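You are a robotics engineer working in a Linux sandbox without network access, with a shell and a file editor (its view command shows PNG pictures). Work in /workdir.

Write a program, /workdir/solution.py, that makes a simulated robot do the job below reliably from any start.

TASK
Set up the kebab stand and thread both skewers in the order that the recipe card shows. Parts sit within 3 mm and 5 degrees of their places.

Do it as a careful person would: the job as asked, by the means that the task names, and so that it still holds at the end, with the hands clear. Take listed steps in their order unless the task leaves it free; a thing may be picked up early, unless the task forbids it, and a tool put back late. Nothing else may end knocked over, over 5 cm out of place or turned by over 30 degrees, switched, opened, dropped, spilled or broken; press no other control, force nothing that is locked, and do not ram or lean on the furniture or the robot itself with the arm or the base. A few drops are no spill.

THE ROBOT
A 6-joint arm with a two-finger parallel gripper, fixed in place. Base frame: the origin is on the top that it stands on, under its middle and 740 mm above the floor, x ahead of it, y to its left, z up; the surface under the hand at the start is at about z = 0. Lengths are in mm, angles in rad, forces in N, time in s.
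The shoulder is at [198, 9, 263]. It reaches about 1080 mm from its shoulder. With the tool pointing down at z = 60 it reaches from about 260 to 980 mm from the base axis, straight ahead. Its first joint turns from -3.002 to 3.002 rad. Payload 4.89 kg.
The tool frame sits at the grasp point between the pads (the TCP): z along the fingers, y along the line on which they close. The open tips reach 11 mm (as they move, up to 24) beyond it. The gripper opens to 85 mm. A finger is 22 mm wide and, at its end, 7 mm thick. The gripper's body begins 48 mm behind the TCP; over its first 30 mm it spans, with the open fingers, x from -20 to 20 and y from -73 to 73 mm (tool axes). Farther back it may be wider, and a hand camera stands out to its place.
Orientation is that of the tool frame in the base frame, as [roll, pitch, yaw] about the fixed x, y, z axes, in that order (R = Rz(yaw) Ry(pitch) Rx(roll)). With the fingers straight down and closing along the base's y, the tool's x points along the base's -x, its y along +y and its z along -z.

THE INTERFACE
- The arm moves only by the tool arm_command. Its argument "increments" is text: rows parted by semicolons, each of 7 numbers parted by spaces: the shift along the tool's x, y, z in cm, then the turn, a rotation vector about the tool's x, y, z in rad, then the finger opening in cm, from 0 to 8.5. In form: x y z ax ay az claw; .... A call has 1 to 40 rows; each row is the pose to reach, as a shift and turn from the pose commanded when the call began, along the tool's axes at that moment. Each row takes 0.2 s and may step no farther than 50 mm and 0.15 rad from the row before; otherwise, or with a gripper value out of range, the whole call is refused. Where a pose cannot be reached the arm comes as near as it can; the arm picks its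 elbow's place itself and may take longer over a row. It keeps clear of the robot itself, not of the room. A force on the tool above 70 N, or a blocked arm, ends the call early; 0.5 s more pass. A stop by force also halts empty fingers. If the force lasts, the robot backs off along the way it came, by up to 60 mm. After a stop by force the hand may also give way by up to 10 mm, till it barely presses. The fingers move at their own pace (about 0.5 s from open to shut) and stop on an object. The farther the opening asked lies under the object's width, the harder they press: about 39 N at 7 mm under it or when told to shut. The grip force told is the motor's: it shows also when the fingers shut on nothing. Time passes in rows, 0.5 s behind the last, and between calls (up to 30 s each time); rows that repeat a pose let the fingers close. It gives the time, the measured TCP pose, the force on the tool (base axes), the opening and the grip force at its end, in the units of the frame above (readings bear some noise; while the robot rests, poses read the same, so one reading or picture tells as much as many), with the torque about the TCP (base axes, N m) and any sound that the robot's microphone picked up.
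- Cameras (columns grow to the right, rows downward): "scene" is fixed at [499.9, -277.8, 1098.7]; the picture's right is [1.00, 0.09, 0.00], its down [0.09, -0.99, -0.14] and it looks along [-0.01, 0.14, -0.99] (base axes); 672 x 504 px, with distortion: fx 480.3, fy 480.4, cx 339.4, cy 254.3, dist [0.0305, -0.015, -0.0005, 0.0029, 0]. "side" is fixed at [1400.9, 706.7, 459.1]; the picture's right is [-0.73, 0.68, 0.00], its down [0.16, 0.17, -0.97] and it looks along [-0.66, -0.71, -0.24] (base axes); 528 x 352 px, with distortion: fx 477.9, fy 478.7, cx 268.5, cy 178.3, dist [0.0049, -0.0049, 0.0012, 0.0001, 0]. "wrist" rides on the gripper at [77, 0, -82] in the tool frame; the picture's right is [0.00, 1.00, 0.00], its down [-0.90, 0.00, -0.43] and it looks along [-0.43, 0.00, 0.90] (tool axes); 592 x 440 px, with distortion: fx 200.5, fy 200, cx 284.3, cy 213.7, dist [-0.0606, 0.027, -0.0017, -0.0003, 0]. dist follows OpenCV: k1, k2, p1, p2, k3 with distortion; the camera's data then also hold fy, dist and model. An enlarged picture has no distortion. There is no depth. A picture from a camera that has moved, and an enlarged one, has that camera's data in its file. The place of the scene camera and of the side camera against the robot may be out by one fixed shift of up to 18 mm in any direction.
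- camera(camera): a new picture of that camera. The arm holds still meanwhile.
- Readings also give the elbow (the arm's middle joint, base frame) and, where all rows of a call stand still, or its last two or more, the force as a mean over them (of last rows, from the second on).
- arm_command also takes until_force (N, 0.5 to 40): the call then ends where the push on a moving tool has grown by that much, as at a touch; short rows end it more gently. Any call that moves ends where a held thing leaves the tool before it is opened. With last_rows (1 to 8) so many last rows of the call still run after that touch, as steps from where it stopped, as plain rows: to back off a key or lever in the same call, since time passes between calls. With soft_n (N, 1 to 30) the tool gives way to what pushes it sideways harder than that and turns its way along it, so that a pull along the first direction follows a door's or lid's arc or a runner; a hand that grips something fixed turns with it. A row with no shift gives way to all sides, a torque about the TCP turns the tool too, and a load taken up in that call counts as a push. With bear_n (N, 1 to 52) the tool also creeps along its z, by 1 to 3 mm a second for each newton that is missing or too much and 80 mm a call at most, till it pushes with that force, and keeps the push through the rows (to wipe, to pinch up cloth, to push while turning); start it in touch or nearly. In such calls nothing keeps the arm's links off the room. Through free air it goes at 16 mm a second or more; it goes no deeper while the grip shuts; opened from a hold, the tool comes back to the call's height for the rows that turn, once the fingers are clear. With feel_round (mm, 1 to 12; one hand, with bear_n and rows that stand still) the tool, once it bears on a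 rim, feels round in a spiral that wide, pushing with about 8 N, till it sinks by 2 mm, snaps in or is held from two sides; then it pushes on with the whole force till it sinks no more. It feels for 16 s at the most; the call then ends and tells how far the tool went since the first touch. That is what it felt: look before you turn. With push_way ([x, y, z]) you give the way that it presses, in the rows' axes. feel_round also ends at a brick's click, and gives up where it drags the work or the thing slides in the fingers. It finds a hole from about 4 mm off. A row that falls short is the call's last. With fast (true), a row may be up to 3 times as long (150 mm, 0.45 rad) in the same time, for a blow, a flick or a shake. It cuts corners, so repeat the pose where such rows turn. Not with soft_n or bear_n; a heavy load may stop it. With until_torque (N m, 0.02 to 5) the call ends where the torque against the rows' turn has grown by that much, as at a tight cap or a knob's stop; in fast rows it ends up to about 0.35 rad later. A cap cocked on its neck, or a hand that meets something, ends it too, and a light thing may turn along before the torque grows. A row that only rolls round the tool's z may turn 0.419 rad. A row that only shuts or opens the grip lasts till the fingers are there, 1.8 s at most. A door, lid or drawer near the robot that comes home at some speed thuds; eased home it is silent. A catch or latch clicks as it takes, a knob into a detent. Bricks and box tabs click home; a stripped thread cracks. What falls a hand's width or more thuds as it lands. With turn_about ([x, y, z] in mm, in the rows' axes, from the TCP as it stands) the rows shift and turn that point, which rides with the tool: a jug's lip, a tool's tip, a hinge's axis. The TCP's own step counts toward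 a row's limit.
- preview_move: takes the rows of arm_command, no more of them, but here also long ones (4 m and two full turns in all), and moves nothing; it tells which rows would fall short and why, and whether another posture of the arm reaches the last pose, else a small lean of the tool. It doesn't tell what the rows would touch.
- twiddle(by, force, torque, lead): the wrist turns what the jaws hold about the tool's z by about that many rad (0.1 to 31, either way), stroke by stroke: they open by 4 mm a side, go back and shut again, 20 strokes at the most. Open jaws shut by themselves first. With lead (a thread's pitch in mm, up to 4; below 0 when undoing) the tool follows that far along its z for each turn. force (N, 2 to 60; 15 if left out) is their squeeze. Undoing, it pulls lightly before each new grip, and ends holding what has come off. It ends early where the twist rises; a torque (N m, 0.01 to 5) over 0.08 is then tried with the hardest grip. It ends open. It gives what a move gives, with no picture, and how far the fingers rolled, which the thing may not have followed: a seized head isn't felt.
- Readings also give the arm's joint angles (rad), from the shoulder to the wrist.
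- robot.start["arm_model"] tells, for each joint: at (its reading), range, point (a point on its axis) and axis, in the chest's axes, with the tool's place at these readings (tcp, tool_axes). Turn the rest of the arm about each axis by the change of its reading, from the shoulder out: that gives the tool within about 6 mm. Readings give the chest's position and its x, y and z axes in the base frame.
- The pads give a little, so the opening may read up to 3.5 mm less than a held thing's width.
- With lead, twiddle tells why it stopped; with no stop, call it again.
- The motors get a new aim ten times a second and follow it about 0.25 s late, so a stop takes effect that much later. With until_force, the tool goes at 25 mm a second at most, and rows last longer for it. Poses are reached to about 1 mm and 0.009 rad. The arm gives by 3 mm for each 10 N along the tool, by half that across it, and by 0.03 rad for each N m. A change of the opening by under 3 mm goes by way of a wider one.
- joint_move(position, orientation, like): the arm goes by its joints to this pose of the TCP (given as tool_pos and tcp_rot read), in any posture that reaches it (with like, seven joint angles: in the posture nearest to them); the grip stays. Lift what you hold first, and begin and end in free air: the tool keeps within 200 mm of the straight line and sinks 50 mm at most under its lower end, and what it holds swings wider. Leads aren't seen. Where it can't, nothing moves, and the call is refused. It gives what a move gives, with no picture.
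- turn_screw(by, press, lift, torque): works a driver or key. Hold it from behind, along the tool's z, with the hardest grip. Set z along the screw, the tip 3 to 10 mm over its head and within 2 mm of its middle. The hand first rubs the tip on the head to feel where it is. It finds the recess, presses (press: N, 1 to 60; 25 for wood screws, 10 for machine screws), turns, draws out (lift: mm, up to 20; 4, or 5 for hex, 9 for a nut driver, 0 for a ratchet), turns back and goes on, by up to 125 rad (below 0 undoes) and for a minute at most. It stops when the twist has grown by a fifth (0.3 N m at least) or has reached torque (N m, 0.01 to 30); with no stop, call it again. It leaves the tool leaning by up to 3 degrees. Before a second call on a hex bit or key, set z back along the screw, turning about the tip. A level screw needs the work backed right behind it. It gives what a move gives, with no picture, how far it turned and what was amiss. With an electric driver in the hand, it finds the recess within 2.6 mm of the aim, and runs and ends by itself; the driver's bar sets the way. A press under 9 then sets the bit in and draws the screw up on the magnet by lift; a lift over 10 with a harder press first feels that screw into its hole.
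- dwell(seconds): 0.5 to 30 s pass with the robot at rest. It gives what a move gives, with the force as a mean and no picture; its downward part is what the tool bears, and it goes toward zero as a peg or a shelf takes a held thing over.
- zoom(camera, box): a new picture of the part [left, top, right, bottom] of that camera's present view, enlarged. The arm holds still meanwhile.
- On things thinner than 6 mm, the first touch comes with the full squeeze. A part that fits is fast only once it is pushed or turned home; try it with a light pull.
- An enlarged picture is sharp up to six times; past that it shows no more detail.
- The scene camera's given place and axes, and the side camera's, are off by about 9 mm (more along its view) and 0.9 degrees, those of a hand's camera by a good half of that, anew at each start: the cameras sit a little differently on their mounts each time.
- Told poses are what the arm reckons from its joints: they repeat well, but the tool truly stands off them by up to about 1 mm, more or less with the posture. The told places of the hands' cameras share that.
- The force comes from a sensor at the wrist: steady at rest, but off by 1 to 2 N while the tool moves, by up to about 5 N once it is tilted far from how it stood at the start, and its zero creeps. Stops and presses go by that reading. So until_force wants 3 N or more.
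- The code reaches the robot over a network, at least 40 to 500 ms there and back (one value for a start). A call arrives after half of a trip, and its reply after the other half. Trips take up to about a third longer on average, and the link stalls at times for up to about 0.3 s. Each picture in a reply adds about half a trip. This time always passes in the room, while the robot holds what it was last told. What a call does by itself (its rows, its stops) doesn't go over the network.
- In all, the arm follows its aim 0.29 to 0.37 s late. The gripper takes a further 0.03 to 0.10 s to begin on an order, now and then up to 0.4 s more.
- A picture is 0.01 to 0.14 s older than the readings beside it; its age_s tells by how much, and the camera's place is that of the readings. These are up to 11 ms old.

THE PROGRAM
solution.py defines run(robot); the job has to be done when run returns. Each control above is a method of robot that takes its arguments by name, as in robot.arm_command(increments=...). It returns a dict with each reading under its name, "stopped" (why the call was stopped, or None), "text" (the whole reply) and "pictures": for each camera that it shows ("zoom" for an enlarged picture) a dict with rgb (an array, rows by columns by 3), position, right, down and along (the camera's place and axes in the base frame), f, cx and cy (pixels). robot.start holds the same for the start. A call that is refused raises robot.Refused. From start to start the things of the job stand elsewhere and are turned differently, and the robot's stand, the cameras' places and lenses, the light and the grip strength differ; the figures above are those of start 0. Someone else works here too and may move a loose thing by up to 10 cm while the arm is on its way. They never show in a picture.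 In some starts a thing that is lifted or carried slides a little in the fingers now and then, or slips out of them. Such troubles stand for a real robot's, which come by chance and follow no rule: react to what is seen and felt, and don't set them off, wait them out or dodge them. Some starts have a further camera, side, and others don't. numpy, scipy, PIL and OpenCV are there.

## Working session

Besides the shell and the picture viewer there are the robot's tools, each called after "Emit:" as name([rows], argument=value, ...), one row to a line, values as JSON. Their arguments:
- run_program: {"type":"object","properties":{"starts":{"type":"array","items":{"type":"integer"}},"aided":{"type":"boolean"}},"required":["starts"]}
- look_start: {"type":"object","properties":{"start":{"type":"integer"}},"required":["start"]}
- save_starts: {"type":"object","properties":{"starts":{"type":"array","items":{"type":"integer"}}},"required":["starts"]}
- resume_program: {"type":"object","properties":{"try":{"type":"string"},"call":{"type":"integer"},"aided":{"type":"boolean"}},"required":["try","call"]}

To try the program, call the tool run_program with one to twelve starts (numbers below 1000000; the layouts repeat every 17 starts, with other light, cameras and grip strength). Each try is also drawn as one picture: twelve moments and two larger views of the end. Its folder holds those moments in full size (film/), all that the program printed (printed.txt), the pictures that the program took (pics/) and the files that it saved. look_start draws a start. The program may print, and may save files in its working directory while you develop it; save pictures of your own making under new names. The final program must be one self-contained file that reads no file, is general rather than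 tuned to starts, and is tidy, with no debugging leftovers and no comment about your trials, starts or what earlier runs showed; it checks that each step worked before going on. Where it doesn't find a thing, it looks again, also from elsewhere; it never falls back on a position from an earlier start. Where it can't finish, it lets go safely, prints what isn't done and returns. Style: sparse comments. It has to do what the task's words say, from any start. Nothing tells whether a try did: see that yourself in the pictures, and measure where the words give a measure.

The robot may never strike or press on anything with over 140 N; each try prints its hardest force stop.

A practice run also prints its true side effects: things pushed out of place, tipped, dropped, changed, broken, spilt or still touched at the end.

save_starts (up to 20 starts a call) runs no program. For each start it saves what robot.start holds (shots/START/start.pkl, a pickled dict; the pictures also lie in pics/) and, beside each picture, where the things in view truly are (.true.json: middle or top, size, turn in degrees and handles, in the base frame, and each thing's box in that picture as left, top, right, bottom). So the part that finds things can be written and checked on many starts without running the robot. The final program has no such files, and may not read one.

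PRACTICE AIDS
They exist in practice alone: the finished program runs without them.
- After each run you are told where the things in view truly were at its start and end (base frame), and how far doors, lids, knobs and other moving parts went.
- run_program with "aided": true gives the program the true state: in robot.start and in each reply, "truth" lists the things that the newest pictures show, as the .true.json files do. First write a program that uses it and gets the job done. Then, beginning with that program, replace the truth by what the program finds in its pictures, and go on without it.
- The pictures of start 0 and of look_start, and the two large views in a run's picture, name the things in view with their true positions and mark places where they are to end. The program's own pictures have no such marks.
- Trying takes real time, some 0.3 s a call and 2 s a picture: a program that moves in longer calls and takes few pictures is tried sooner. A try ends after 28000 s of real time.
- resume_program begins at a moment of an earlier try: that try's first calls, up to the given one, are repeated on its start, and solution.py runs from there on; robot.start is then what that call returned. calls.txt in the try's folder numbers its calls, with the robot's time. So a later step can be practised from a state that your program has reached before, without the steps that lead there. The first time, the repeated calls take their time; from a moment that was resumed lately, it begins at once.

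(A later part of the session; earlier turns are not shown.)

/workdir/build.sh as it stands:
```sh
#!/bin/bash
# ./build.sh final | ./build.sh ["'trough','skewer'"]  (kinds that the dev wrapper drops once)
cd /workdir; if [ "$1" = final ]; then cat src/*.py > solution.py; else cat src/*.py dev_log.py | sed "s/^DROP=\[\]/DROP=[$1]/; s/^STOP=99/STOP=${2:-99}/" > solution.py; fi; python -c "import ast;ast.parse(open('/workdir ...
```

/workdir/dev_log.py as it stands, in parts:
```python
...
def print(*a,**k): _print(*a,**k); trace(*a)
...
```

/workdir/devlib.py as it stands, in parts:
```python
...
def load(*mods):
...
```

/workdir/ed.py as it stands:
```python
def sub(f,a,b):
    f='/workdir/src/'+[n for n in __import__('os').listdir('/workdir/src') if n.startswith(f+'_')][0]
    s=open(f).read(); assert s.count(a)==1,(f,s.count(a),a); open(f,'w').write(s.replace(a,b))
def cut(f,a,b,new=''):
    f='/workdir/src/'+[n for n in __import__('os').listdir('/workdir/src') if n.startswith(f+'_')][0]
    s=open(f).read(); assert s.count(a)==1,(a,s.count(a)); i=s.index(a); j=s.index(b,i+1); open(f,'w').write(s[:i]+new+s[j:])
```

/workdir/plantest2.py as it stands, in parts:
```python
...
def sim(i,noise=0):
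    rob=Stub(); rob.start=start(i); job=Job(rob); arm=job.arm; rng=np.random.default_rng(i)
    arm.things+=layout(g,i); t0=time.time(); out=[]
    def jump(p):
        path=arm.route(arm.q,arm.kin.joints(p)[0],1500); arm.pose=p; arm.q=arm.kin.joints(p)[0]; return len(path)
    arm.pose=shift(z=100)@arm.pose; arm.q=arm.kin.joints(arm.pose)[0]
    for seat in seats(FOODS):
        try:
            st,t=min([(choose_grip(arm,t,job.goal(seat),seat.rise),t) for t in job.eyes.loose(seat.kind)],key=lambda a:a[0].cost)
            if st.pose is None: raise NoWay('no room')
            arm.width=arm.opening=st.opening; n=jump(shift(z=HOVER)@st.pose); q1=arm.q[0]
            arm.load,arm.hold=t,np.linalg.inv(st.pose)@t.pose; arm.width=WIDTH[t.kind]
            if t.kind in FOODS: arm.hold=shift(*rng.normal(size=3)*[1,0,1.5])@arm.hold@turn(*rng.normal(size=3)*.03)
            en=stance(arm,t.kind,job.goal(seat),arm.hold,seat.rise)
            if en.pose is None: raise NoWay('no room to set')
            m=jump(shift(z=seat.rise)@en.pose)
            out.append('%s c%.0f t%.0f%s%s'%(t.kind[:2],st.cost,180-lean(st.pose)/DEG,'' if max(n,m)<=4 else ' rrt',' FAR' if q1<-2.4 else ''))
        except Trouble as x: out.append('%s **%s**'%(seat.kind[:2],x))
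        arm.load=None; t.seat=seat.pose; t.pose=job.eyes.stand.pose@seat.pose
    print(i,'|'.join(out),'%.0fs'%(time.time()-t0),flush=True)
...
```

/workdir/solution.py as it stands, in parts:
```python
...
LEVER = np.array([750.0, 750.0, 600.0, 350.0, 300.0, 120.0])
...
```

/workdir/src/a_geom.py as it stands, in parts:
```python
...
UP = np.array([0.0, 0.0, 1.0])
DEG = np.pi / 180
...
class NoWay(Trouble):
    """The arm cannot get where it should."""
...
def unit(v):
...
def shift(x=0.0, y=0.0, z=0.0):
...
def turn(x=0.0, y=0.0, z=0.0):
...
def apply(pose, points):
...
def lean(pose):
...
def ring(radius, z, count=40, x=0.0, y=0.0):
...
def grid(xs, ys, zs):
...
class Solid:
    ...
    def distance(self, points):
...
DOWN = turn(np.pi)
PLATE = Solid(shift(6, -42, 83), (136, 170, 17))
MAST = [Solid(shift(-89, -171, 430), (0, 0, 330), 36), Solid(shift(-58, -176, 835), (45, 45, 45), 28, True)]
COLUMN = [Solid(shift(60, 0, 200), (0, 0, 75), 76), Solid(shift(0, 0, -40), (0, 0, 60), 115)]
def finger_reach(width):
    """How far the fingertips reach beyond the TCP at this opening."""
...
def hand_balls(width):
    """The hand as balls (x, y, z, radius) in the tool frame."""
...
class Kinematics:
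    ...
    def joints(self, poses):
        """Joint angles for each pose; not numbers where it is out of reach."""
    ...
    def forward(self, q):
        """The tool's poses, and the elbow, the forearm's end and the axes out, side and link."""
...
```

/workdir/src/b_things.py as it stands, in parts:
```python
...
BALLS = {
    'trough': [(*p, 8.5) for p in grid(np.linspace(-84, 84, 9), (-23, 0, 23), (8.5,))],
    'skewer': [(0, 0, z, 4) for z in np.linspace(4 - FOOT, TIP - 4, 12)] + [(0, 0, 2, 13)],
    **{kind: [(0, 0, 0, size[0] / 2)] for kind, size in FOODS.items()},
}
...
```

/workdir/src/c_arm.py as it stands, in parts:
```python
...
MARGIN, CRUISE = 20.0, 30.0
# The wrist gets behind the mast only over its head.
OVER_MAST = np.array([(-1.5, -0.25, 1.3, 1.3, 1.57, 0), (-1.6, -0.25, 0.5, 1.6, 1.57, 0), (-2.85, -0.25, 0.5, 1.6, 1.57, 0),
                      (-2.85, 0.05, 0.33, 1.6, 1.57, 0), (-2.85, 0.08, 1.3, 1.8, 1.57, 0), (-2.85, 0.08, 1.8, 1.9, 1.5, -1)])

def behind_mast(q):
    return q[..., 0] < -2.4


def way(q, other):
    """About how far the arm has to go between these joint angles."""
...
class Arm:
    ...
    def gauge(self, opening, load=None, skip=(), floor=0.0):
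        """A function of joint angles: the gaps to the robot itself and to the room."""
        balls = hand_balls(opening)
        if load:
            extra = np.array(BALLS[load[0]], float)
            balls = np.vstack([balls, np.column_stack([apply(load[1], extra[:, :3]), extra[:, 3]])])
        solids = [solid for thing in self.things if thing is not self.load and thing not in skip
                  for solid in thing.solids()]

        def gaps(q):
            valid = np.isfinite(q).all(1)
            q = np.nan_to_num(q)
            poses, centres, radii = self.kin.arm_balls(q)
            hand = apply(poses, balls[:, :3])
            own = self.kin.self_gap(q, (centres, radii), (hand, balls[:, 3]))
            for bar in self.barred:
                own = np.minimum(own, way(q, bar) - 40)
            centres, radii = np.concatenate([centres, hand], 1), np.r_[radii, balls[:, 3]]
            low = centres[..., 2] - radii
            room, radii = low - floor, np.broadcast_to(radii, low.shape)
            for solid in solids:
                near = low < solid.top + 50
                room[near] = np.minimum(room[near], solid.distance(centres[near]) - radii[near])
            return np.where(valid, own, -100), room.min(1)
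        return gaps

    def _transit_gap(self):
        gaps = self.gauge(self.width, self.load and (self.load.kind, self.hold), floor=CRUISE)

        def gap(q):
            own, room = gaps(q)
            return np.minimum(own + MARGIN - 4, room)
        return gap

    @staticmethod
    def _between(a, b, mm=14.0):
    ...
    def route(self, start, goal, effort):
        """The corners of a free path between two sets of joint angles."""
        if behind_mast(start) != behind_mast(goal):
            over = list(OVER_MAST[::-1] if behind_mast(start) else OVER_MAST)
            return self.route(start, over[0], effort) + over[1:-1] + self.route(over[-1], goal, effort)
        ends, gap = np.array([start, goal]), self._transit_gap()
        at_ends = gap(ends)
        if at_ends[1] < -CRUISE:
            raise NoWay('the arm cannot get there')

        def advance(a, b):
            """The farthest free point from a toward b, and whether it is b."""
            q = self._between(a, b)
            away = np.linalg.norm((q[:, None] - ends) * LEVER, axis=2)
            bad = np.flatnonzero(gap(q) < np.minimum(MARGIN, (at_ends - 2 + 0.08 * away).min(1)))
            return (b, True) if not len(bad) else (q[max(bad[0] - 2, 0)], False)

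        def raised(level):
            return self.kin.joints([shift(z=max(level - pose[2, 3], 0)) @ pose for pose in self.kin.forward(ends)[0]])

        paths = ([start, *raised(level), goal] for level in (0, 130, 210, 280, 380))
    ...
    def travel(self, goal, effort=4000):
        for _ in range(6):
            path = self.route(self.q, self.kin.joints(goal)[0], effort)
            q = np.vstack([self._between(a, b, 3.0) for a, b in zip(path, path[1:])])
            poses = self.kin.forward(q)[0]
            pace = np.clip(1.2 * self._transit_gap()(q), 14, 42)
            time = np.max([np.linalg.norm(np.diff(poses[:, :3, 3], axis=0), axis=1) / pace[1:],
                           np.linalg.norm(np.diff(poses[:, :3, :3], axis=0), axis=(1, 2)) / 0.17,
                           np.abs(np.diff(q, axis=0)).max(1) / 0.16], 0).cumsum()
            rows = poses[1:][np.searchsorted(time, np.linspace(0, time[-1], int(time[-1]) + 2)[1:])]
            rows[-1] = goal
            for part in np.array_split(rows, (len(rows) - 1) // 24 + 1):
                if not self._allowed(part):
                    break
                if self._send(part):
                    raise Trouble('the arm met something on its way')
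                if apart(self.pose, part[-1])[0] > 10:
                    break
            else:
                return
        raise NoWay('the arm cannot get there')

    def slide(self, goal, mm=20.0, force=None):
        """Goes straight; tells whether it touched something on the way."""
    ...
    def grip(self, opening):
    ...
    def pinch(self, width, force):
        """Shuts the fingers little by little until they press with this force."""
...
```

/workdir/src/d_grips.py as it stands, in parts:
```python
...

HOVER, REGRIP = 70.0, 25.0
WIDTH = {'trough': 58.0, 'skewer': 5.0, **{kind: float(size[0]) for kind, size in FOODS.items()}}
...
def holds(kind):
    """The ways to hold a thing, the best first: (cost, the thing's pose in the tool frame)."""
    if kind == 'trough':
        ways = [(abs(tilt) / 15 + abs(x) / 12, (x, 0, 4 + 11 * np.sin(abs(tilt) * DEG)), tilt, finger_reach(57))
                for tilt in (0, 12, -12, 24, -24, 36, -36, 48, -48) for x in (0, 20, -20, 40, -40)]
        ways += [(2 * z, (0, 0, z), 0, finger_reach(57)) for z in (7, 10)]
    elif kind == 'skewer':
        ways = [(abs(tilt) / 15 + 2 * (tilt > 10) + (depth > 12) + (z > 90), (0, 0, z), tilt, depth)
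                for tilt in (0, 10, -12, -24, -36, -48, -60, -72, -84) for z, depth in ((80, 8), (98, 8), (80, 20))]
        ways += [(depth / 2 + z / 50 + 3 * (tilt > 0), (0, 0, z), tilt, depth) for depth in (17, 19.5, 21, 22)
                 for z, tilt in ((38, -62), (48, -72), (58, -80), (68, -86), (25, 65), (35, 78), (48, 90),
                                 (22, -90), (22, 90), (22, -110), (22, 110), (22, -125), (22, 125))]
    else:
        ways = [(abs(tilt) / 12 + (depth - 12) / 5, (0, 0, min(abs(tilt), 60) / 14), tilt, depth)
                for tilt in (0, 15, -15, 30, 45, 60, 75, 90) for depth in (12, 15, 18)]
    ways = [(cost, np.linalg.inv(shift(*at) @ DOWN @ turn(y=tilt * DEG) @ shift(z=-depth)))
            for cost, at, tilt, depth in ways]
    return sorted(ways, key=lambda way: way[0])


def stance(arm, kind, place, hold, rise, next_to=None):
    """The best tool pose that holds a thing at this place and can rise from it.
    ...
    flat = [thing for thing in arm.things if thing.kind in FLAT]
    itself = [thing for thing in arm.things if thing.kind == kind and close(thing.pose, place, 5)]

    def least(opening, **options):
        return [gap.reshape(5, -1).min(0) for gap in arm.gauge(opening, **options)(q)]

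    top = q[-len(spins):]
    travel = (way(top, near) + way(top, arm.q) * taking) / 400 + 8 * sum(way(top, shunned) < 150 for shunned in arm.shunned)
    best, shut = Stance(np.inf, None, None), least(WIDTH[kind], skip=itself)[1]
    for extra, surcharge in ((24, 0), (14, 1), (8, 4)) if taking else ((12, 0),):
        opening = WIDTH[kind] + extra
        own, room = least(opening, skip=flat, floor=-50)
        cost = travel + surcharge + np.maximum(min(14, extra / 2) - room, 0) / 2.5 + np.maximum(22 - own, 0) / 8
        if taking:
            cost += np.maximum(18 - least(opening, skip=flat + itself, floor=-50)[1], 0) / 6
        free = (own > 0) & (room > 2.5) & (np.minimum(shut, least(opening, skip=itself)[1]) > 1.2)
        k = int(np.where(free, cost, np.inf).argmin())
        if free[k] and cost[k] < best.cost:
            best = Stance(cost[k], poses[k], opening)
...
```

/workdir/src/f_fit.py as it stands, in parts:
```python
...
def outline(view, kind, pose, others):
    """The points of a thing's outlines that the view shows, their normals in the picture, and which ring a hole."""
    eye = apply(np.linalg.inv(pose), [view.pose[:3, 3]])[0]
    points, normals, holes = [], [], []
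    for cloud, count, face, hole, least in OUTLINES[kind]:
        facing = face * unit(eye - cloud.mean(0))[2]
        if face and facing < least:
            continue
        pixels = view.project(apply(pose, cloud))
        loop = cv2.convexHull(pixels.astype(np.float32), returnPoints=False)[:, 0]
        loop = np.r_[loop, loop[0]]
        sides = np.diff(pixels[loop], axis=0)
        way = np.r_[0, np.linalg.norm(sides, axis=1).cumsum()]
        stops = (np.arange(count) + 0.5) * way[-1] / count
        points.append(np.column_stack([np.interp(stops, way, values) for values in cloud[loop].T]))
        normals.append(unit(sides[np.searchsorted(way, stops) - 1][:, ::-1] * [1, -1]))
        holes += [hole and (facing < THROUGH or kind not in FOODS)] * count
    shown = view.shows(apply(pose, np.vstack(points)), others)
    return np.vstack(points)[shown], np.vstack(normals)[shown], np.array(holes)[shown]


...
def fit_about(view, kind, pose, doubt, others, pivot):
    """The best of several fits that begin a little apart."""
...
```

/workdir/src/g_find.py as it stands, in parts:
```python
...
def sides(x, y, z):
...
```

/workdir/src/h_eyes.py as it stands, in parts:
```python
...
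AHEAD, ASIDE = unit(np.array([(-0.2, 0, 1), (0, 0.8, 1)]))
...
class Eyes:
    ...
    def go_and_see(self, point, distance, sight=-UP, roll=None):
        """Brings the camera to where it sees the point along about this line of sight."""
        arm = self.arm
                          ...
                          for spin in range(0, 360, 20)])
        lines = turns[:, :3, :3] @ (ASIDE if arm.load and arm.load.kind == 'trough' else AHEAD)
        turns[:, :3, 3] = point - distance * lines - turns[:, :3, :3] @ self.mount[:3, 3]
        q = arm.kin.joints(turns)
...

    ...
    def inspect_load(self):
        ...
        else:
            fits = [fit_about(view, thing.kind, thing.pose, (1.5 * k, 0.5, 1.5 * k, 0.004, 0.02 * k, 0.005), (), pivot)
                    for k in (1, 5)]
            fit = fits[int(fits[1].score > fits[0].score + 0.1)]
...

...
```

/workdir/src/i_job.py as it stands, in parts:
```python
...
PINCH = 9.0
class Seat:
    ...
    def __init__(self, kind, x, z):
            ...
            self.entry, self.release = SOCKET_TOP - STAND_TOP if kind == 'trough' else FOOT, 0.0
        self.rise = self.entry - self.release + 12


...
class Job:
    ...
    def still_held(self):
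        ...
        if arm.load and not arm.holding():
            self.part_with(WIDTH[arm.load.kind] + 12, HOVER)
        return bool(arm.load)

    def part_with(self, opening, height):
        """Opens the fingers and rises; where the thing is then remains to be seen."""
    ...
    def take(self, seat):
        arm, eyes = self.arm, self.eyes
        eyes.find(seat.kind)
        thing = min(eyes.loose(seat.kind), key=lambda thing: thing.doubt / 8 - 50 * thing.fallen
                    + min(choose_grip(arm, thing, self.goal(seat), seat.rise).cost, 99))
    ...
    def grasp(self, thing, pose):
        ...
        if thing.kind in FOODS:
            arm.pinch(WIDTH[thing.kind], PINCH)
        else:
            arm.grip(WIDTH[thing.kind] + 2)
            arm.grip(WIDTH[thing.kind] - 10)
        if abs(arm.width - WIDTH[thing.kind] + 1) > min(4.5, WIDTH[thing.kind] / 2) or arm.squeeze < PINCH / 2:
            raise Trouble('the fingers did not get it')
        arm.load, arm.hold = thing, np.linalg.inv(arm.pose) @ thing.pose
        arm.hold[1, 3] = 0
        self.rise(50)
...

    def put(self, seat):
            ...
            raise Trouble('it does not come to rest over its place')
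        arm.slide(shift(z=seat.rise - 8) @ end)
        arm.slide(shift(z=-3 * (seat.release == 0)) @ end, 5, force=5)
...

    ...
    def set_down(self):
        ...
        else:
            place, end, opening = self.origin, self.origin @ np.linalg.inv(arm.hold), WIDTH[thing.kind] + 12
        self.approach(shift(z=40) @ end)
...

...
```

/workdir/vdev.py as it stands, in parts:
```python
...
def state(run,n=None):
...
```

```bash
cd /workdir; cp -r src old/src_ctx8a; python - <<'E'
from ed import *
cut('c','OVER_MAST = np.array','\n\n\ndef behind_mast','''OVER_MAST = np.array([(swing, lift, bend, pitch, 90 * DEG, 0) for swing, lift, bend, pitch in (
    (-1.3, -0.1, 0.55, 1.31), (-2.85, -0.1, 0.55, 1.31), (-2.87, -0.02, 0.42, 1.12), (-2.87, 0.08, 1.28, 0.74),
    (-2.87, 0.1, 1.7, 1.54))])''')
sub('c','''        if behind_mast(start) != behind_mast(goal):
            over = list(OVER_MAST[::-1] if behind_mast(start) else OVER_MAST)
            return self.route(start, over[0], effort) + over[1:-1] + self.route(over[-1], goal, effort)
        ends, gap = np.array([start, goal]), self._transit_gap()
        at_ends = gap(ends)
        if at_ends[1] < -CRUISE:
            raise NoWay('the arm cannot get there')
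''','''        ends, gap = np.array([start, goal]), self._transit_gap()
        at_ends, crossing = gap(ends), behind_mast(start) != behind_mast(goal)
        if at_ends[1] < -CRUISE or crossing and gap(OVER_MAST).min() < MARGIN:
            raise NoWay('the arm cannot get there')
        if crossing:
            over = list(OVER_MAST[::-1] if behind_mast(start) else OVER_MAST)
            return self.route(start, over[0], effort) + over[1:-1] + self.route(over[-1], goal, effort)
''')
sub('f','''        way = np.r_[0, np.linalg.norm(sides, axis=1).cumsum()]
        stops = (np.arange(count) + 0.5) * way[-1] / count
        points.append(np.column_stack([np.interp(stops, way, values) for values in cloud[loop].T]))
        normals.append(unit(sides[np.searchsorted(way, stops) - 1][:, ::-1] * [1, -1]))''','''        length = np.r_[0, np.linalg.norm(sides, axis=1).cumsum()]
        stops = (np.arange(count) + 0.5) * length[-1] / count
        points.append(np.column_stack([np.interp(stops, length, values) for values in cloud[loop].T]))
        normals.append(unit(sides[np.searchsorted(length, stops) - 1][:, ::-1] * [1, -1]))''')
sub('d','''    ways = [(cost, np.linalg.inv(shift(*at) @ DOWN @ turn(y=tilt * DEG) @ shift(z=-depth)))
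            for cost, at, tilt, depth in ways]
    return sorted(ways, key=lambda way: way[0])
''','''    ways = [(cost, np.linalg.inv(shift(*at) @ DOWN @ turn(y=tilt * DEG) @ shift(z=-depth)) @ turn(z=90 * DEG * (at[1] != 0)))
            for cost, at, tilt, depth in ways]
    return sorted(ways, key=lambda entry: entry[0])


def by_wall(hold):
    return abs(hold[1, 3]) > 50


def span(kind, hold):
    """The width of what is between the fingers."""
    return WALL if by_wall(hold) else WIDTH[kind]
''')
sub('d','''        ways += [(2 * z, (0, 0, z), 0, finger_reach(57)) for z in (7, 10)]
''','''        ways += [(2 * z, (0, 0, z), 0, finger_reach(57)) for z in (7, 10)]
        ways += [(30 + abs(tilt) / 30, (0, end * (90 - WALL / 2), 6 + 11 * np.sin(abs(tilt) * DEG)), tilt, finger_reach(WALL))
                 for tilt in (0, 30, -30, 44, -44, 54, -54) for end in (1, -1)]
''')
sub('d','HOVER, REGRIP = 70.0, 25.0','HOVER, REGRIP, WALL = 70.0, 25.0, 3.0')
sub('d','''least(WIDTH[kind], skip=itself)[1]''','''least(span(kind, hold), skip=itself)[1]''')
sub('d','''opening = WIDTH[kind] + extra''','''opening = span(kind, hold) + extra''')
sub('i','''self.part_with(WIDTH[arm.load.kind] + 12, HOVER)''','''self.part_with(span(arm.load.kind, arm.hold) + 12, HOVER)''')
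sub('i','''            place, end, opening = self.origin, self.origin @ np.linalg.inv(arm.hold), WIDTH[thing.kind] + 12''','''            place, end, opening = self.origin, self.origin @ np.linalg.inv(arm.hold), span(thing.kind, arm.hold) + 12''')
sub('i','''        arm, eyes = self.arm, self.eyes
        arm.slide(pose, 8, force=8)
''','''        arm, eyes, hold = self.arm, self.eyes, np.linalg.inv(pose) @ thing.pose
        width = span(thing.kind, hold)
        arm.slide(pose, 8, force=8)
''')
sub('i','''            arm.pinch(WIDTH[thing.kind], PINCH)
        else:
            arm.grip(WIDTH[thing.kind] + 2)
            arm.grip(WIDTH[thing.kind] - 10)
        if abs(arm.width - WIDTH[thing.kind] + 1) > min(4.5, WIDTH[thing.kind] / 2) or arm.squeeze < PINCH / 2:''','''            arm.pinch(width, PINCH)
        else:
            arm.grip(width + 2)
            arm.grip(width - 10)
        if abs(arm.width - width + 1) > min(4.5, width / 2) or arm.squeeze < PINCH / 2:''')
sub('i','arm.hold[1, 3] = 0','arm.hold[1, 3] = hold[1, 3]')
sub('h',"ASIDE if arm.load and arm.load.kind == 'trough' else AHEAD","ASIDE if arm.load and arm.width > 50 else AHEAD")
sub('h','''            fits = [fit_about(view, thing.kind, thing.pose, (1.5 * k, 0.5, 1.5 * k, 0.004, 0.02 * k, 0.005), (), pivot)
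                    for k in (1, 5)]''','''            sag = 0.02 * by_wall(arm.hold)
            doubts = [(1.5 * k, 0.5, 1.5 * k, 0.004 + sag * k, 0.02 * k, 0.005 + sag * k) for k in (1, 5)]
            fits = [fit_about(view, thing.kind, thing.pose, doubt, (), pivot) for doubt in doubts]''')
E
sed -i 's/arm.width=WIDTH\[t.kind\]/arm.width=span(t.kind,arm.hold)/' plantest2.py; grep -n "return self.squeeze" src/c_arm.py; python plantest2.py 10
```

```text
215:        return self.squeeze > 1 and self.width > 2
10 tr c43 t44|sk c24 t10 rrt FAR|sk c27 t24 rrt FAR|po c7 t0 rrt|po c7 t30|sh c5 t15|sh c6 t30|zu c4 t0|zu c8 t15|to c4 t15|to c8 t15 82s
```

```bash
cd /workdir; ./build.sh "" 3
```

```text
1735 solution.py
```

Emit:
run_program(starts=[10], aided=true)

```text
start 10: the program ran to its end; ended at 428 s after 188 calls; force stops 0; side effects: none; picture: runs/038_start10/film.png
truly, at the start (base frame, mm): iron kebab stand middle [147.0, -284.0, 18.0], turned 140.0 degrees; drip trough middle [-82.0, -353.0, 9.0], turned 43.0 degrees; steel skewer middle [-164.0, -242.0, 77.0], turned 133.0 degrees; baby potato middle [34.0, -616.0, 14.0], turned 125.0 degrees; shallot chunk middle [82.0, -573.0, 12.0], turned -68.0 degrees; zucchini round middle [121.0, -660.0, 20.0], turned 70.0 degrees; cherry tomato middle [231.0, -818.0, 14.0], turned -101.0 degrees; steel skewer middle [-223.0, -296.0, 77.0], turned 133.0 degrees; baby potato middle [299.0, -619.0, 24.0], turned -32.0 degrees; shallot chunk middle [45.0, -504.0, 12.0], turned 92.0 degrees; zucchini round middle [334.0, -566.0, 20.0], turned 51.0 degrees; cherry tomato middle [79.0, -403.0, 14.0], turned 52.0 degrees
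truly, at the end (base frame, mm): iron kebab stand middle [145.0, -283.0, 18.0], turned 138.0 degrees; drip trough middle [145.0, -283.0, 21.0], turned -43.0 degrees; steel skewer middle [108.0, -251.0, 87.0], turned -130.0 degrees; baby potato middle [34.0, -616.0, 14.0], turned 125.0 degrees; shallot chunk middle [82.0, -573.0, 12.0], turned -68.0 degrees; zucchini round middle [121.0, -660.0, 20.0], turned 70.0 degrees; cherry tomato middle [231.0, -818.0, 14.0], turned -101.0 degrees; steel skewer middle [183.0, -316.0, 87.0], turned -178.0 degrees; baby potato middle [299.0, -619.0, 24.0], turned -32.0 degrees; shallot chunk middle [45.0, -504.0, 12.0], turned 92.0 degrees; zucchini round middle [334.0, -566.0, 20.0], turned 51.0 degrees; cherry tomato middle [79.0, -403.0, 14.0], turned 52.0 degrees; skewer holder middle [-194.0, -270.0, 13.0], turned 133.0 degrees
 #47 inspect_load trough ok 0.76/198 moved [-3.6 -3.5 10.2] lean 4 err [ 0.7  1.5 -1.6] tilt 6 grip 3.9 35.0N
trough: no room to set it in this grip
   #69 stop: stopped in row 1: the held thing left the tool; the commanded pose is  0.0 31.2 [0.0, -0.8, -0.1]
trough: it slipped from the fingers
 #89 inspect_load trough ok 0.76/196 moved [-3.9 -3.3 12.5] lean 6 err [ 1.4  1.7 -2.2] tilt 8 grip 3.9 35.2N
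trough: no room to set it in this grip
 #112 inspect_load trough ok 0.76/199 moved [-3.7 -3.  10.4] lean 7 err [ 0.4  1.2 -0.4] tilt 7 grip 3.9 34.1N
 #144 inspect_load skewer ok 0.72/69 moved [ 4.   3.6 -0.1] lean 3 err [-1.   0.2 -0.3] tilt 5 grip 4.5 36.0N
dev stop
Not done: potato, potato, shallot, shallot, zucchini, zucchini, tomato, tomato
real 452 calls 188
```

```bash
cd /workdir; cut -c1-170 runs/038_start10/trace.txt
```

```text
 #24 inspect_stand stand ok 0.91/182 moved [-0.4 -0.2 -0.2] lean 0 err [0.7 1.6 0.2] tilt 0 
 #27 inspect_stand stand ok 0.91/182 moved [ 0.2 -0.1 -0.1] lean 0 err [0.5 1.7 0.1] tilt 0 
#27 things: bo/14 ca/18 st/1 ho/16 tr/11 sk/12 sk/9 po/15 po/14 sh/11 sh/13 zu/15 zu/14 to/4 to/17 C [ 0.9  1.4 -4.3  0.5 -0.2  0. ]
['potato', 'shallot', 'zucchini', 'tomato']
 #33 inspect trough ok 0.83/180 moved [ 1.4 -0.4  0.7] lean 0 err [ 0.1  1.5 -0.2] tilt 0 
 #38 inspect trough ok 0.82/222 moved [0.4 0.1 0.1] lean 0 err [-0.3  1.4 -0.3] tilt 0 
 #43 inspect_load trough ok 0.75/236 moved [-0.8 -0.  -1.6] lean 1 err [ 0.6  1.8 -0.5] tilt 1 grip 3.3 34.5N
 #47 inspect_load trough ok 0.76/198 moved [-3.6 -3.5 10.2] lean 4 err [ 0.7  1.5 -1.6] tilt 6 grip 3.9 35.0N
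 #48 inspect_stand stand ok 0.95/73 moved [-0.4  0.3 -0.1] lean 0 err [0.9 1.4 0.1] tilt 0 
trough: no room to set it in this grip
   #53 stop: stopped in row 10: the force on the tool changed by as much as was ask 3.3 34.4 [0.2, -0.9, 0.9]
 #59 inspect trough ok 0.84/245 moved [ 0.2 -0.4  1. ] lean 0 err [ 0.4  1.5 -0.5] tilt 0 
 #63 inspect trough ok 0.81/230 moved [0.  0.1 0.1] lean 0 err [ 0.4  1.4 -0.6] tilt 0 
   #69 stop: stopped in row 1: the held thing left the tool; the commanded pose is  0.0 31.2 [0.0, -0.8, -0.1]
trough: it slipped from the fingers
 #78 inspect trough ok 0.82/239 moved [ 0.8 -0.1  1. ] lean 0 err [ 0.5  1.9 -0.5] tilt 0 
 #82 inspect trough ok 0.81/230 moved [0.1 0.1 0.2] lean 0 err [ 0.4  1.8 -0.7] tilt 0 
 #87 inspect_load trough ok 0.75/240 moved [-0.4 -0.2 -1.2] lean 1 err [ 0.5  2.2 -0.6] tilt 1 grip 3.3 34.8N
 #89 inspect_load trough ok 0.76/196 moved [-3.9 -3.3 12.5] lean 6 err [ 1.4  1.7 -2.2] tilt 8 grip 3.9 35.2N
 #90 inspect_stand stand ok 0.96/65 moved [-0.3 -0.1  0. ] lean 0 err [ 1.2  1.5 -0. ] tilt 0 
trough: no room to set it in this grip
   #95 stop: stopped in row 9: the force on the tool changed by as much as was aske 3.6 34.2 [-0.7, -0.8, 0.4]
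 #101 inspect trough ok 0.84/243 moved [ 0.1 -0.4  0.8] lean 0 err [ 0.5  1.9 -0.3] tilt 0 
 #105 inspect trough ok 0.81/233 moved [-0.1  0.2  0.1] lean 0 err [ 0.6  1.8 -0.4] tilt 0 
 #110 inspect_load trough ok 0.79/240 moved [-0.7  0.1 -1.5] lean 1 err [ 0.5  1.8 -0.8] tilt 1 grip 3.3 34.0N
 #112 inspect_load trough ok 0.76/199 moved [-3.7 -3.  10.4] lean 7 err [ 0.4  1.2 -0.4] tilt 7 grip 3.9 34.1N
 #113 inspect_stand stand ok 0.96/65 moved [0.4 0.1 0.1] lean 0 err [ 0.8  1.4 -0.1] tilt 0 
   #117 stop: stopped in row 4: the force on the tool changed by as much as was aske 4.5 35.2 [-5.2, -4.4, 9.0]
 #122 sits trough ok 0.77/214 moved [-1.4  0.2  1.8] lean 1 err [ 0.3  2.1 -1.4] tilt 0 
 #129 inspect skewer ok 0.74/108 moved [-2.2 -0.2  0.1] lean 0 err [1.4 1.7 0.4] tilt 0 
 #134 inspect skewer ok 0.82/90 moved [-0.3  0.4 -0.1] lean 0 err [1.8 1.3 0.5] tilt 0 
 #139 inspect_load skewer ok 0.81/55 moved [ 0.1 -0.6 -0.1] lean 1 err [2.  1.1 0.3] tilt 0 grip 4.5 35.7N
 #144 inspect_load skewer ok 0.72/69 moved [ 4.   3.6 -0.1] lean 3 err [-1.   0.2 -0.3] tilt 5 grip 4.5 36.0N
 #145 inspect_stand stand ok 0.87/134 moved [-1.3  0.6 -0.1] lean 0 err [0.1 1.8 0.1] tilt 0 
   #147 stop: stopped in row 6: the force on the tool changed by as much as was aske 4.5 35.5 [-0.5, -0.2, 1.5]
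 #150 sits skewer ok 0.76/108 moved [-0.3 -0.2  0.2] lean 1 err [1.5 2.5 0.4] tilt 0 
 #159 inspect skewer ok 0.67/89 moved [ 0.1  0.9 -0.2] lean 0 err [-0.7  1.5  0.7] tilt 0 
 #164 inspect skewer ok 0.70/82 moved [-0.7 -0.1  0.1] lean 0 err [0.1 1.6 0.6] tilt 0 
 #169 inspect_load skewer ok 0.76/74 moved [-0.9 -0.6  1. ] lean 0 err [ 0.1  1.3 -0.5] tilt 0 grip 4.8 35.0N
 #177 inspect_load skewer ok 0.83/74 moved [-0.4 -0.3  0.3] lean 0 err [-0.2  1.9 -0.9] tilt 0 grip 4.8 35.5N
 #178 inspect_stand stand ok 0.86/102 moved [ 0.4 -1.   0.7] lean 0 err [-0.3  2.8 -0.7] tilt 0 
   #182 stop: stopped in row 6: the force on the tool changed by as much as was aske 4.8 35.8 [-1.1, 0.2, 0.7]
 #186 sits skewer ok 0.71/89 moved [0.2 0.2 0.1] lean 0 err [-0.2  1.5 -0.2] tilt 0 
dev stop
Not done: potato, potato, shallot, shallot, zucchini, zucchini, tomato, tomato
real 452 calls 188
```

View /workdir/runs/038_start10/film.png

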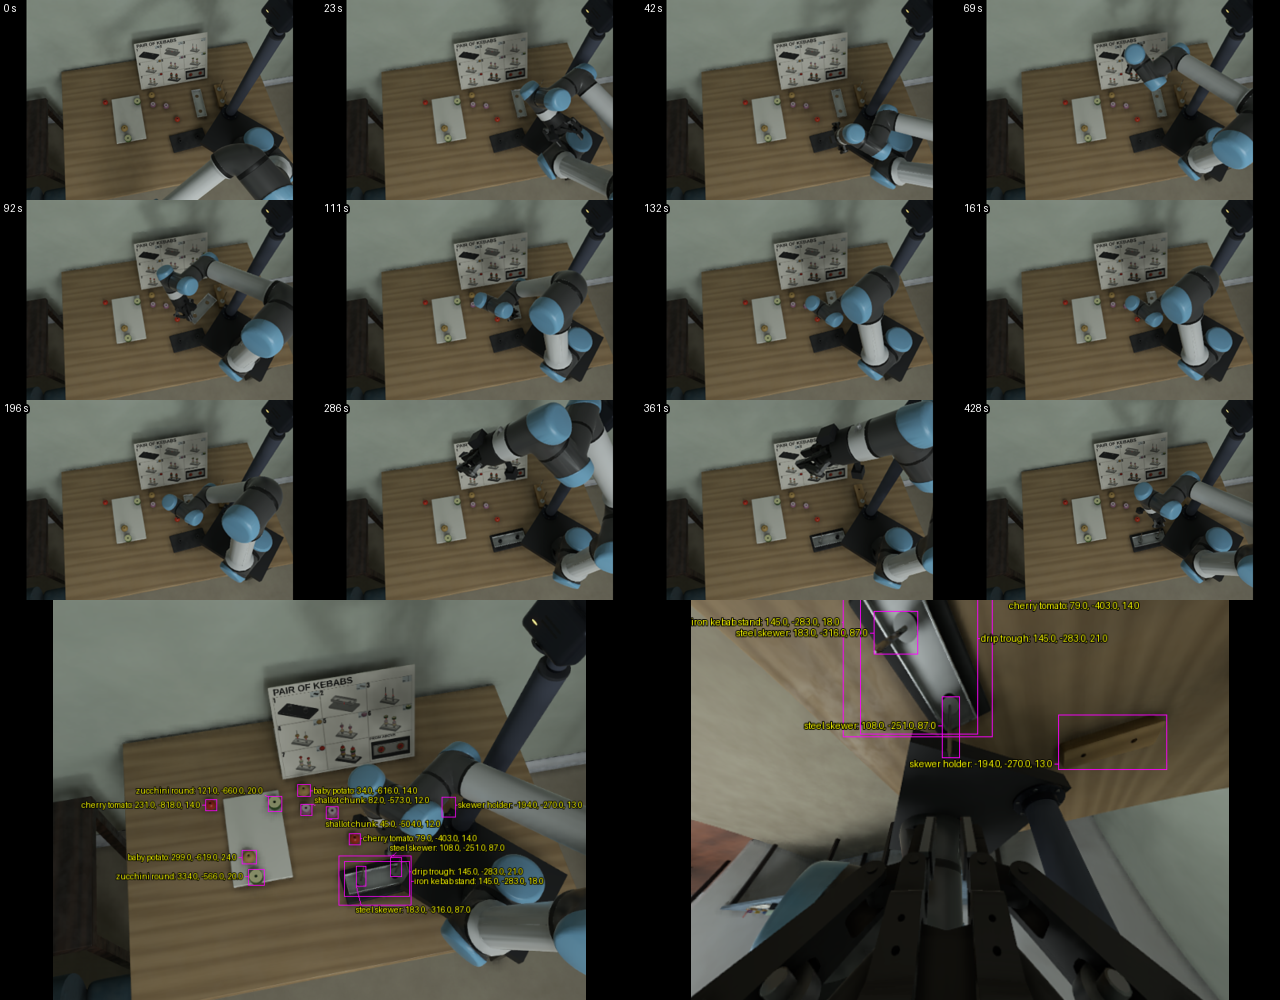

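```bash
cd /workdir; python tmp/multi.py 3 0.9 038:43,47,48,112,122,144; cat > tmp/t47.py <<'E'
import sys; sys.path.insert(0,'/workdir')
from vdev import *
job,e=state('038',43); arm=job.arm; seat=job.open[0]
k,p0,p1,s=e['fit']; arm.hold=np.linalg.inv(arm.pose)@p1
_,end,op=stance(arm,'trough',job.goal(seat),arm.hold,seat.rise)
goal=shift(z=seat.rise)@end
path=arm.route(arm.q,arm.kin.joints(goal)[0],4000)
q=np.vstack([arm._between(a,b,10) for a,b in zip(path,path[1:])]); P=arm.kin.forward(q)[0]@arm.hold
pts=grid(np.linspace(-90,90,19),(-29,0,29),(0,17))
for Pk,qk in list(zip(P,q))[::3]:
    w=apply(Pk,pts); print(Pk[:3,3].round(),round(lean(Pk)/DEG),'plate %.0f'%PLATE.distance(w).min(),'col %.0f'%min(s.distance(w).min() for s in COLUMN+MAST),'low %.0f'%w[:,2].min(),arm._transit_gap()(qk[None]).round())
E
python tmp/t47.py
```

```text
[ -82. -354.   49.] 1 plate 60 col 82 low 47 [18.]
[ -83. -357.   61.] 1 plate 63 col 82 low 60 [30.]
[ -84. -361.   74.] 1 plate 66 col 83 low 73 [40.]
[ -84. -363.   87.] 1 plate 69 col 85 low 86 [47.]
[ -85. -366.  101.] 1 plate 71 col 87 low 100 [48.]
[ -85. -367.  115.] 1 plate 74 col 88 low 113 [48.]
[ -85. -368.  129.] 1 plate 80 col 89 low 128 [48.]
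[ -85. -369.  143.] 1 plate 86 col 89 low 142 [48.]
[ -85. -368.  157.] 1 plate 94 col 89 low 156 [48.]
[ -85. -368.  172.] 1 plate 104 col 89 low 171 [48.]
[ -85. -366.  187.] 1 plate 114 col 87 low 186 [48.]
[ -85. -364.  202.] 1 plate 124 col 86 low 201 [48.]
[ -84. -361.  217.] 1 plate 136 col 83 low 216 [48.]
[ -83. -358.  232.] 1 plate 147 col 81 low 231 [48.]
[ -82. -354.  247.] 1 plate 160 col 77 low 246 [48.]
[ -75. -349.  243.] 1 plate 154 col 83 low 242 [54.]
[ -62. -342.  237.] 3 plate 146 col 93 low 234 [55.]
[ -48. -334.  232.] 5 plate 141 col 99 low 228 [55.]
[ -33. -326.  228.] 7 plate 137 col 98 low 224 [55.]
[ -16. -319.  225.] 8 plate 135 col 92 low 221 [55.]
[   3. -311.  223.] 8 plate 135 col 80 low 218 [55.]
[  22. -304.  222.] 8 plate 131 col 65 low 217 [55.]
[  43. -298.  224.] 8 plate 125 col 59 low 218 [54.]
[  66. -293.  226.] 7 plate 123 col 66 low 220 [55.]
[  89. -289.  230.] 5 plate 126 col 84 low 225 [55.]
[ 113. -286.  237.] 3 plate 133 col 107 low 233 [55.]
[ 138. -285.  245.] 1 plate 144 col 125 low 244 [55.]
[ 146. -287.  242.] 0 plate 142 col 132 low 242 [55.]
[ 145. -291.  224.] 0 plate 124 col 133 low 224 [54.]
[ 145. -294.  207.] 0 plate 107 col 134 low 207 [55.]
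[ 144. -296.  189.] 0 plate 90 col 135 low 189 [55.]
[ 144. -298.  172.] 0 plate 72 col 135 low 172 [54.]
[ 144. -298.  155.] 0 plate 56 col 136 low 155 [54.]
[ 144. -298.  138.] 0 plate 39 col 136 low 138 [51.]
[ 144. -298.  122.] 0 plate 22 col 135 low 122 [41.]
[ 144. -296.  105.] 0 plate 7 col 135 low 105 [26.]
[ 145. -294.   89.] 0 plate 2 col 129 low 89 [18.]
[ 145. -292.   73.] 0 plate -1 col 123 low 73 [15.]
[ 146. -288.   58.] 0 plate -4 col 117 low 58 [12.]
```

View /workdir/tmp/a.png

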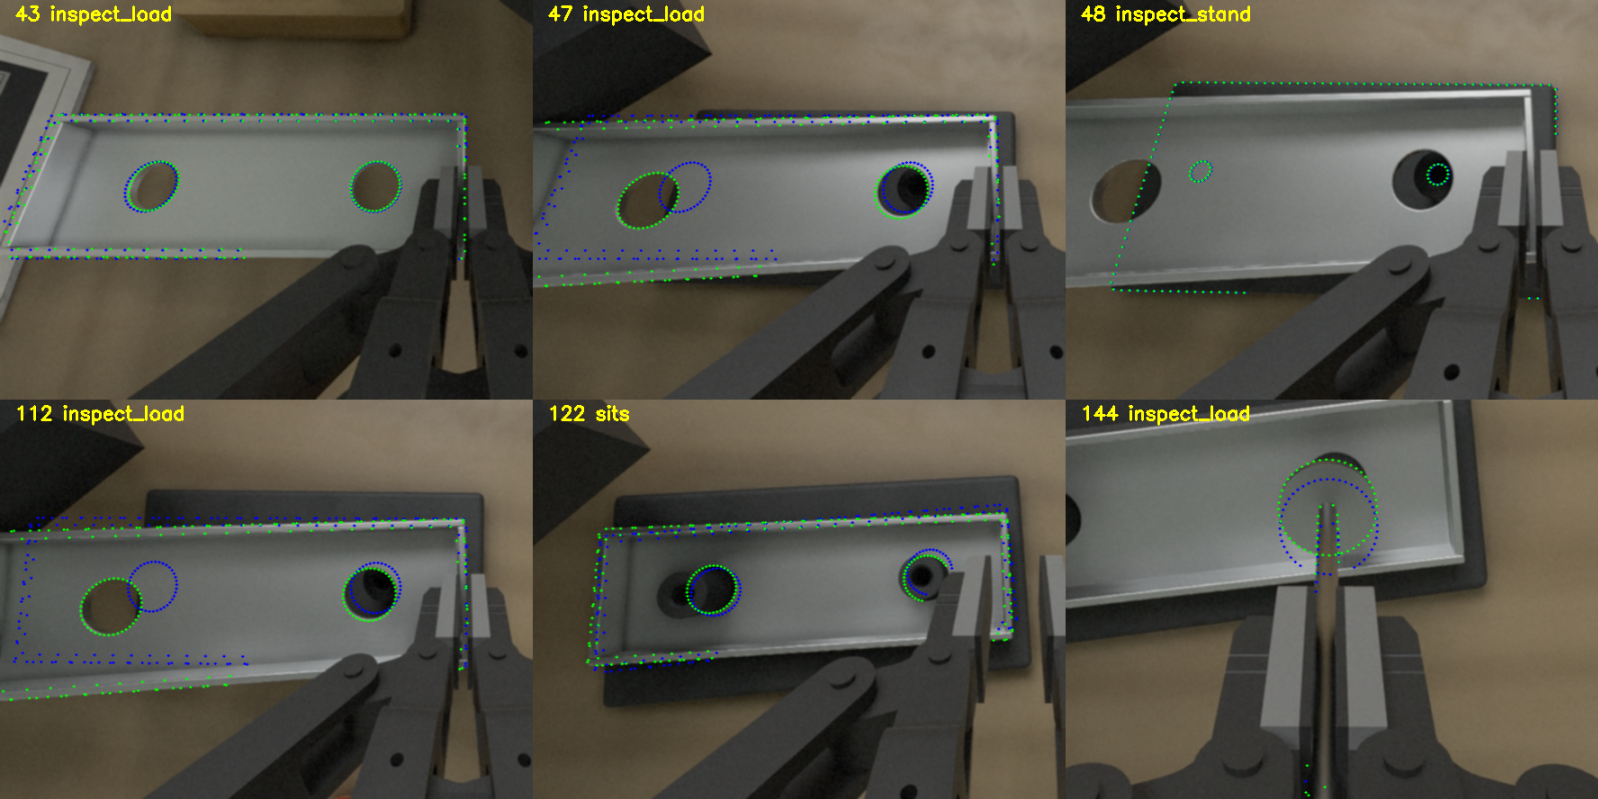

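```bash
cd /workdir; cat > tmp/t48.py <<'E'
import sys; sys.path.insert(0,'/workdir')
from vdev import *
for n,si in ((43,0),(139,1),(169,2)):
    job,e=state('038',n); arm=job.arm; seat=job.open[si]
    k,p0,p1,s=e['fit']; arm.hold=np.linalg.inv(arm.pose)@p1
    _,end,op=stance(arm,k,job.goal(seat),arm.hold,seat.rise)
    t=time.time(); path=arm.route(arm.q,arm.kin.joints(shift(z=seat.rise)@end)[0],4000); t=time.time()-t
    q=np.vstack([arm._between(a,b,10) for a,b in zip(path,path[1:])]); P=arm.kin.forward(q)[0]@arm.hold
    pts=grid(np.linspace(-90,90,19),(-29,0,29),(0,17)) if k=='trough' else np.vstack([ring(13,1,12),np.outer(np.linspace(-21,122,20),UP)])
    W=apply(P,pts); own,room=arm.gauge(arm.width,(k,arm.hold))(q)
    pl=PLATE.distance(W).min(1); j=pl.argmin()
    print(k,len(path),'%.1fs'%t,'plate %.1f at'%pl.min(),P[j,:3,3].round(),'col/mast %.0f'%min(s.distance(W).min() for s in COLUMN+MAST),'own %.1f at'%own.min(),P[own.argmin(),:3,3].round(),'room %.1f'%room.min())
    if k=='trough': print(np.c_[P[:,:3,3],pl,room][-24::2].round().astype(int).tolist())
E
python tmp/t48.py; python - <<'E'
from ed import *
sub('c','''    def _transit_gap(self):
        gaps = self.gauge(self.width, self.load and (self.load.kind, self.hold), floor=CRUISE)

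        def gap(q):
            own, room = gaps(q)
            return np.minimum(own + MARGIN - 4, room)
        return gap
''','''    def _transit_gap(self):
        """Like gauge, as two columns that should both stay over the margin."""
        gaps = self.gauge(self.width, self.load and (self.load.kind, self.hold), floor=CRUISE)
        return lambda q: np.column_stack(gaps(q)) + [MARGIN - 4, 0]
''')
sub('c','at_ends[1] < -CRUISE','at_ends[1].min() < -CRUISE')
sub('c','''            away = np.linalg.norm((q[:, None] - ends) * LEVER, axis=2)
            bad = np.flatnonzero(gap(q) < np.minimum(MARGIN, (at_ends - 2 + 0.08 * away).min(1)))
''','''            away = np.linalg.norm((q[:, None] - ends) * LEVER, axis=2, keepdims=True)
            bad = np.flatnonzero((gap(q) < np.minimum(MARGIN, (at_ends - 2 + 0.08 * away).min(1))).any(1))
''')
sub('c','1.2 * self._transit_gap()(q), 14','1.2 * self._transit_gap()(q).min(1), 14')
sub('c','''        balls = hand_balls(opening)
        if load:
            extra = np.array(BALLS[load[0]], float)
            balls = np.vstack([balls, np.column_stack([apply(load[1], extra[:, :3]), extra[:, 3]])])
''','''        balls = hand_balls(opening)
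        padded = balls[:, 3]
        if load:
            extra = np.array(BALLS[load[0]], float)
            balls = np.vstack([balls, np.column_stack([apply(load[1], extra[:, :3]), extra[:, 3]])])
            padded = np.r_[padded, extra[:, 3] + 8]
''')
sub('c','(hand, balls[:, 3]))','(hand, padded))')
sub('d','6 + 11 * np.sin','4.5 + 11 * np.sin')
sub('i','''        self.rise = self.entry - self.release + 12
''','''        self.rise = self.entry - self.release + (8 if kind == 'trough' else 12)
''')
sub('i','arm.slide(shift(z=seat.rise - 8) @ end)','arm.slide(shift(z=seat.entry - seat.release + 4) @ end)')
E
python tmp/t48.py
```

```text
trough 4 0.0s plate -4.4 at [ 146. -288.   58.] col/mast 59 own -4.4 at [ 146. -288.   58.] room 12.0
[[144, -298, 172, 72, 172], [144, -298, 161, 61, 161], [144, -298, 150, 50, 149], [144, -298, 138, 39, 138], [144, -298, 127, 28, 127], [144, -297, 116, 17, 116], [144, -296, 105, 7, 105], [145, -295, 95, 2, 94], [145, -293, 84, 1, 48], [145, -292, 73, -1, 38], [146, -289, 63, -3, 27], [146, -287, 53, -4, 17]]
skewer 11 0.0s plate 101.0 at [ 184. -318.   69.] col/mast 83 own 9.7 at [-225. -298.   77.] room 12.0
skewer 11 0.0s plate 26.6 at [ 108. -251.   69.] col/mast 35 own 4.1 at [-165. -244.   77.] room 12.0
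trough 4 0.1s plate 3.7 at [ 136. -290.   47.] col/mast 82 own -2.8 at [ 146. -286.   44.] room 8.0
[[49, -362, 114, 110, 103], [55, -354, 106, 107, 95], [61, -346, 97, 103, 88], [68, -339, 90, 89, 81], [76, -331, 83, 75, 58], [84, -324, 76, 62, 44], [93, -317, 69, 49, 37], [101, -311, 64, 37, 30], [111, -304, 58, 26, 23], [121, -298, 54, 15, 15], [131, -293, 49, 6, 12], [141, -288, 46, 4, 9]]
skewer 11 0.0s plate 101.0 at [ 184. -318.   69.] col/mast 83 own 9.7 at [-225. -298.   77.] room 12.0
skewer 11 0.0s plate 26.6 at [ 108. -251.   69.] col/mast 35 own 4.1 at [-165. -244.   77.] room 12.0
```

```bash
cd /workdir; ./build.sh; (python plantest2.py > tmp/plan_all.txt 2>&1 &)
```

```text
1734 solution.py
```

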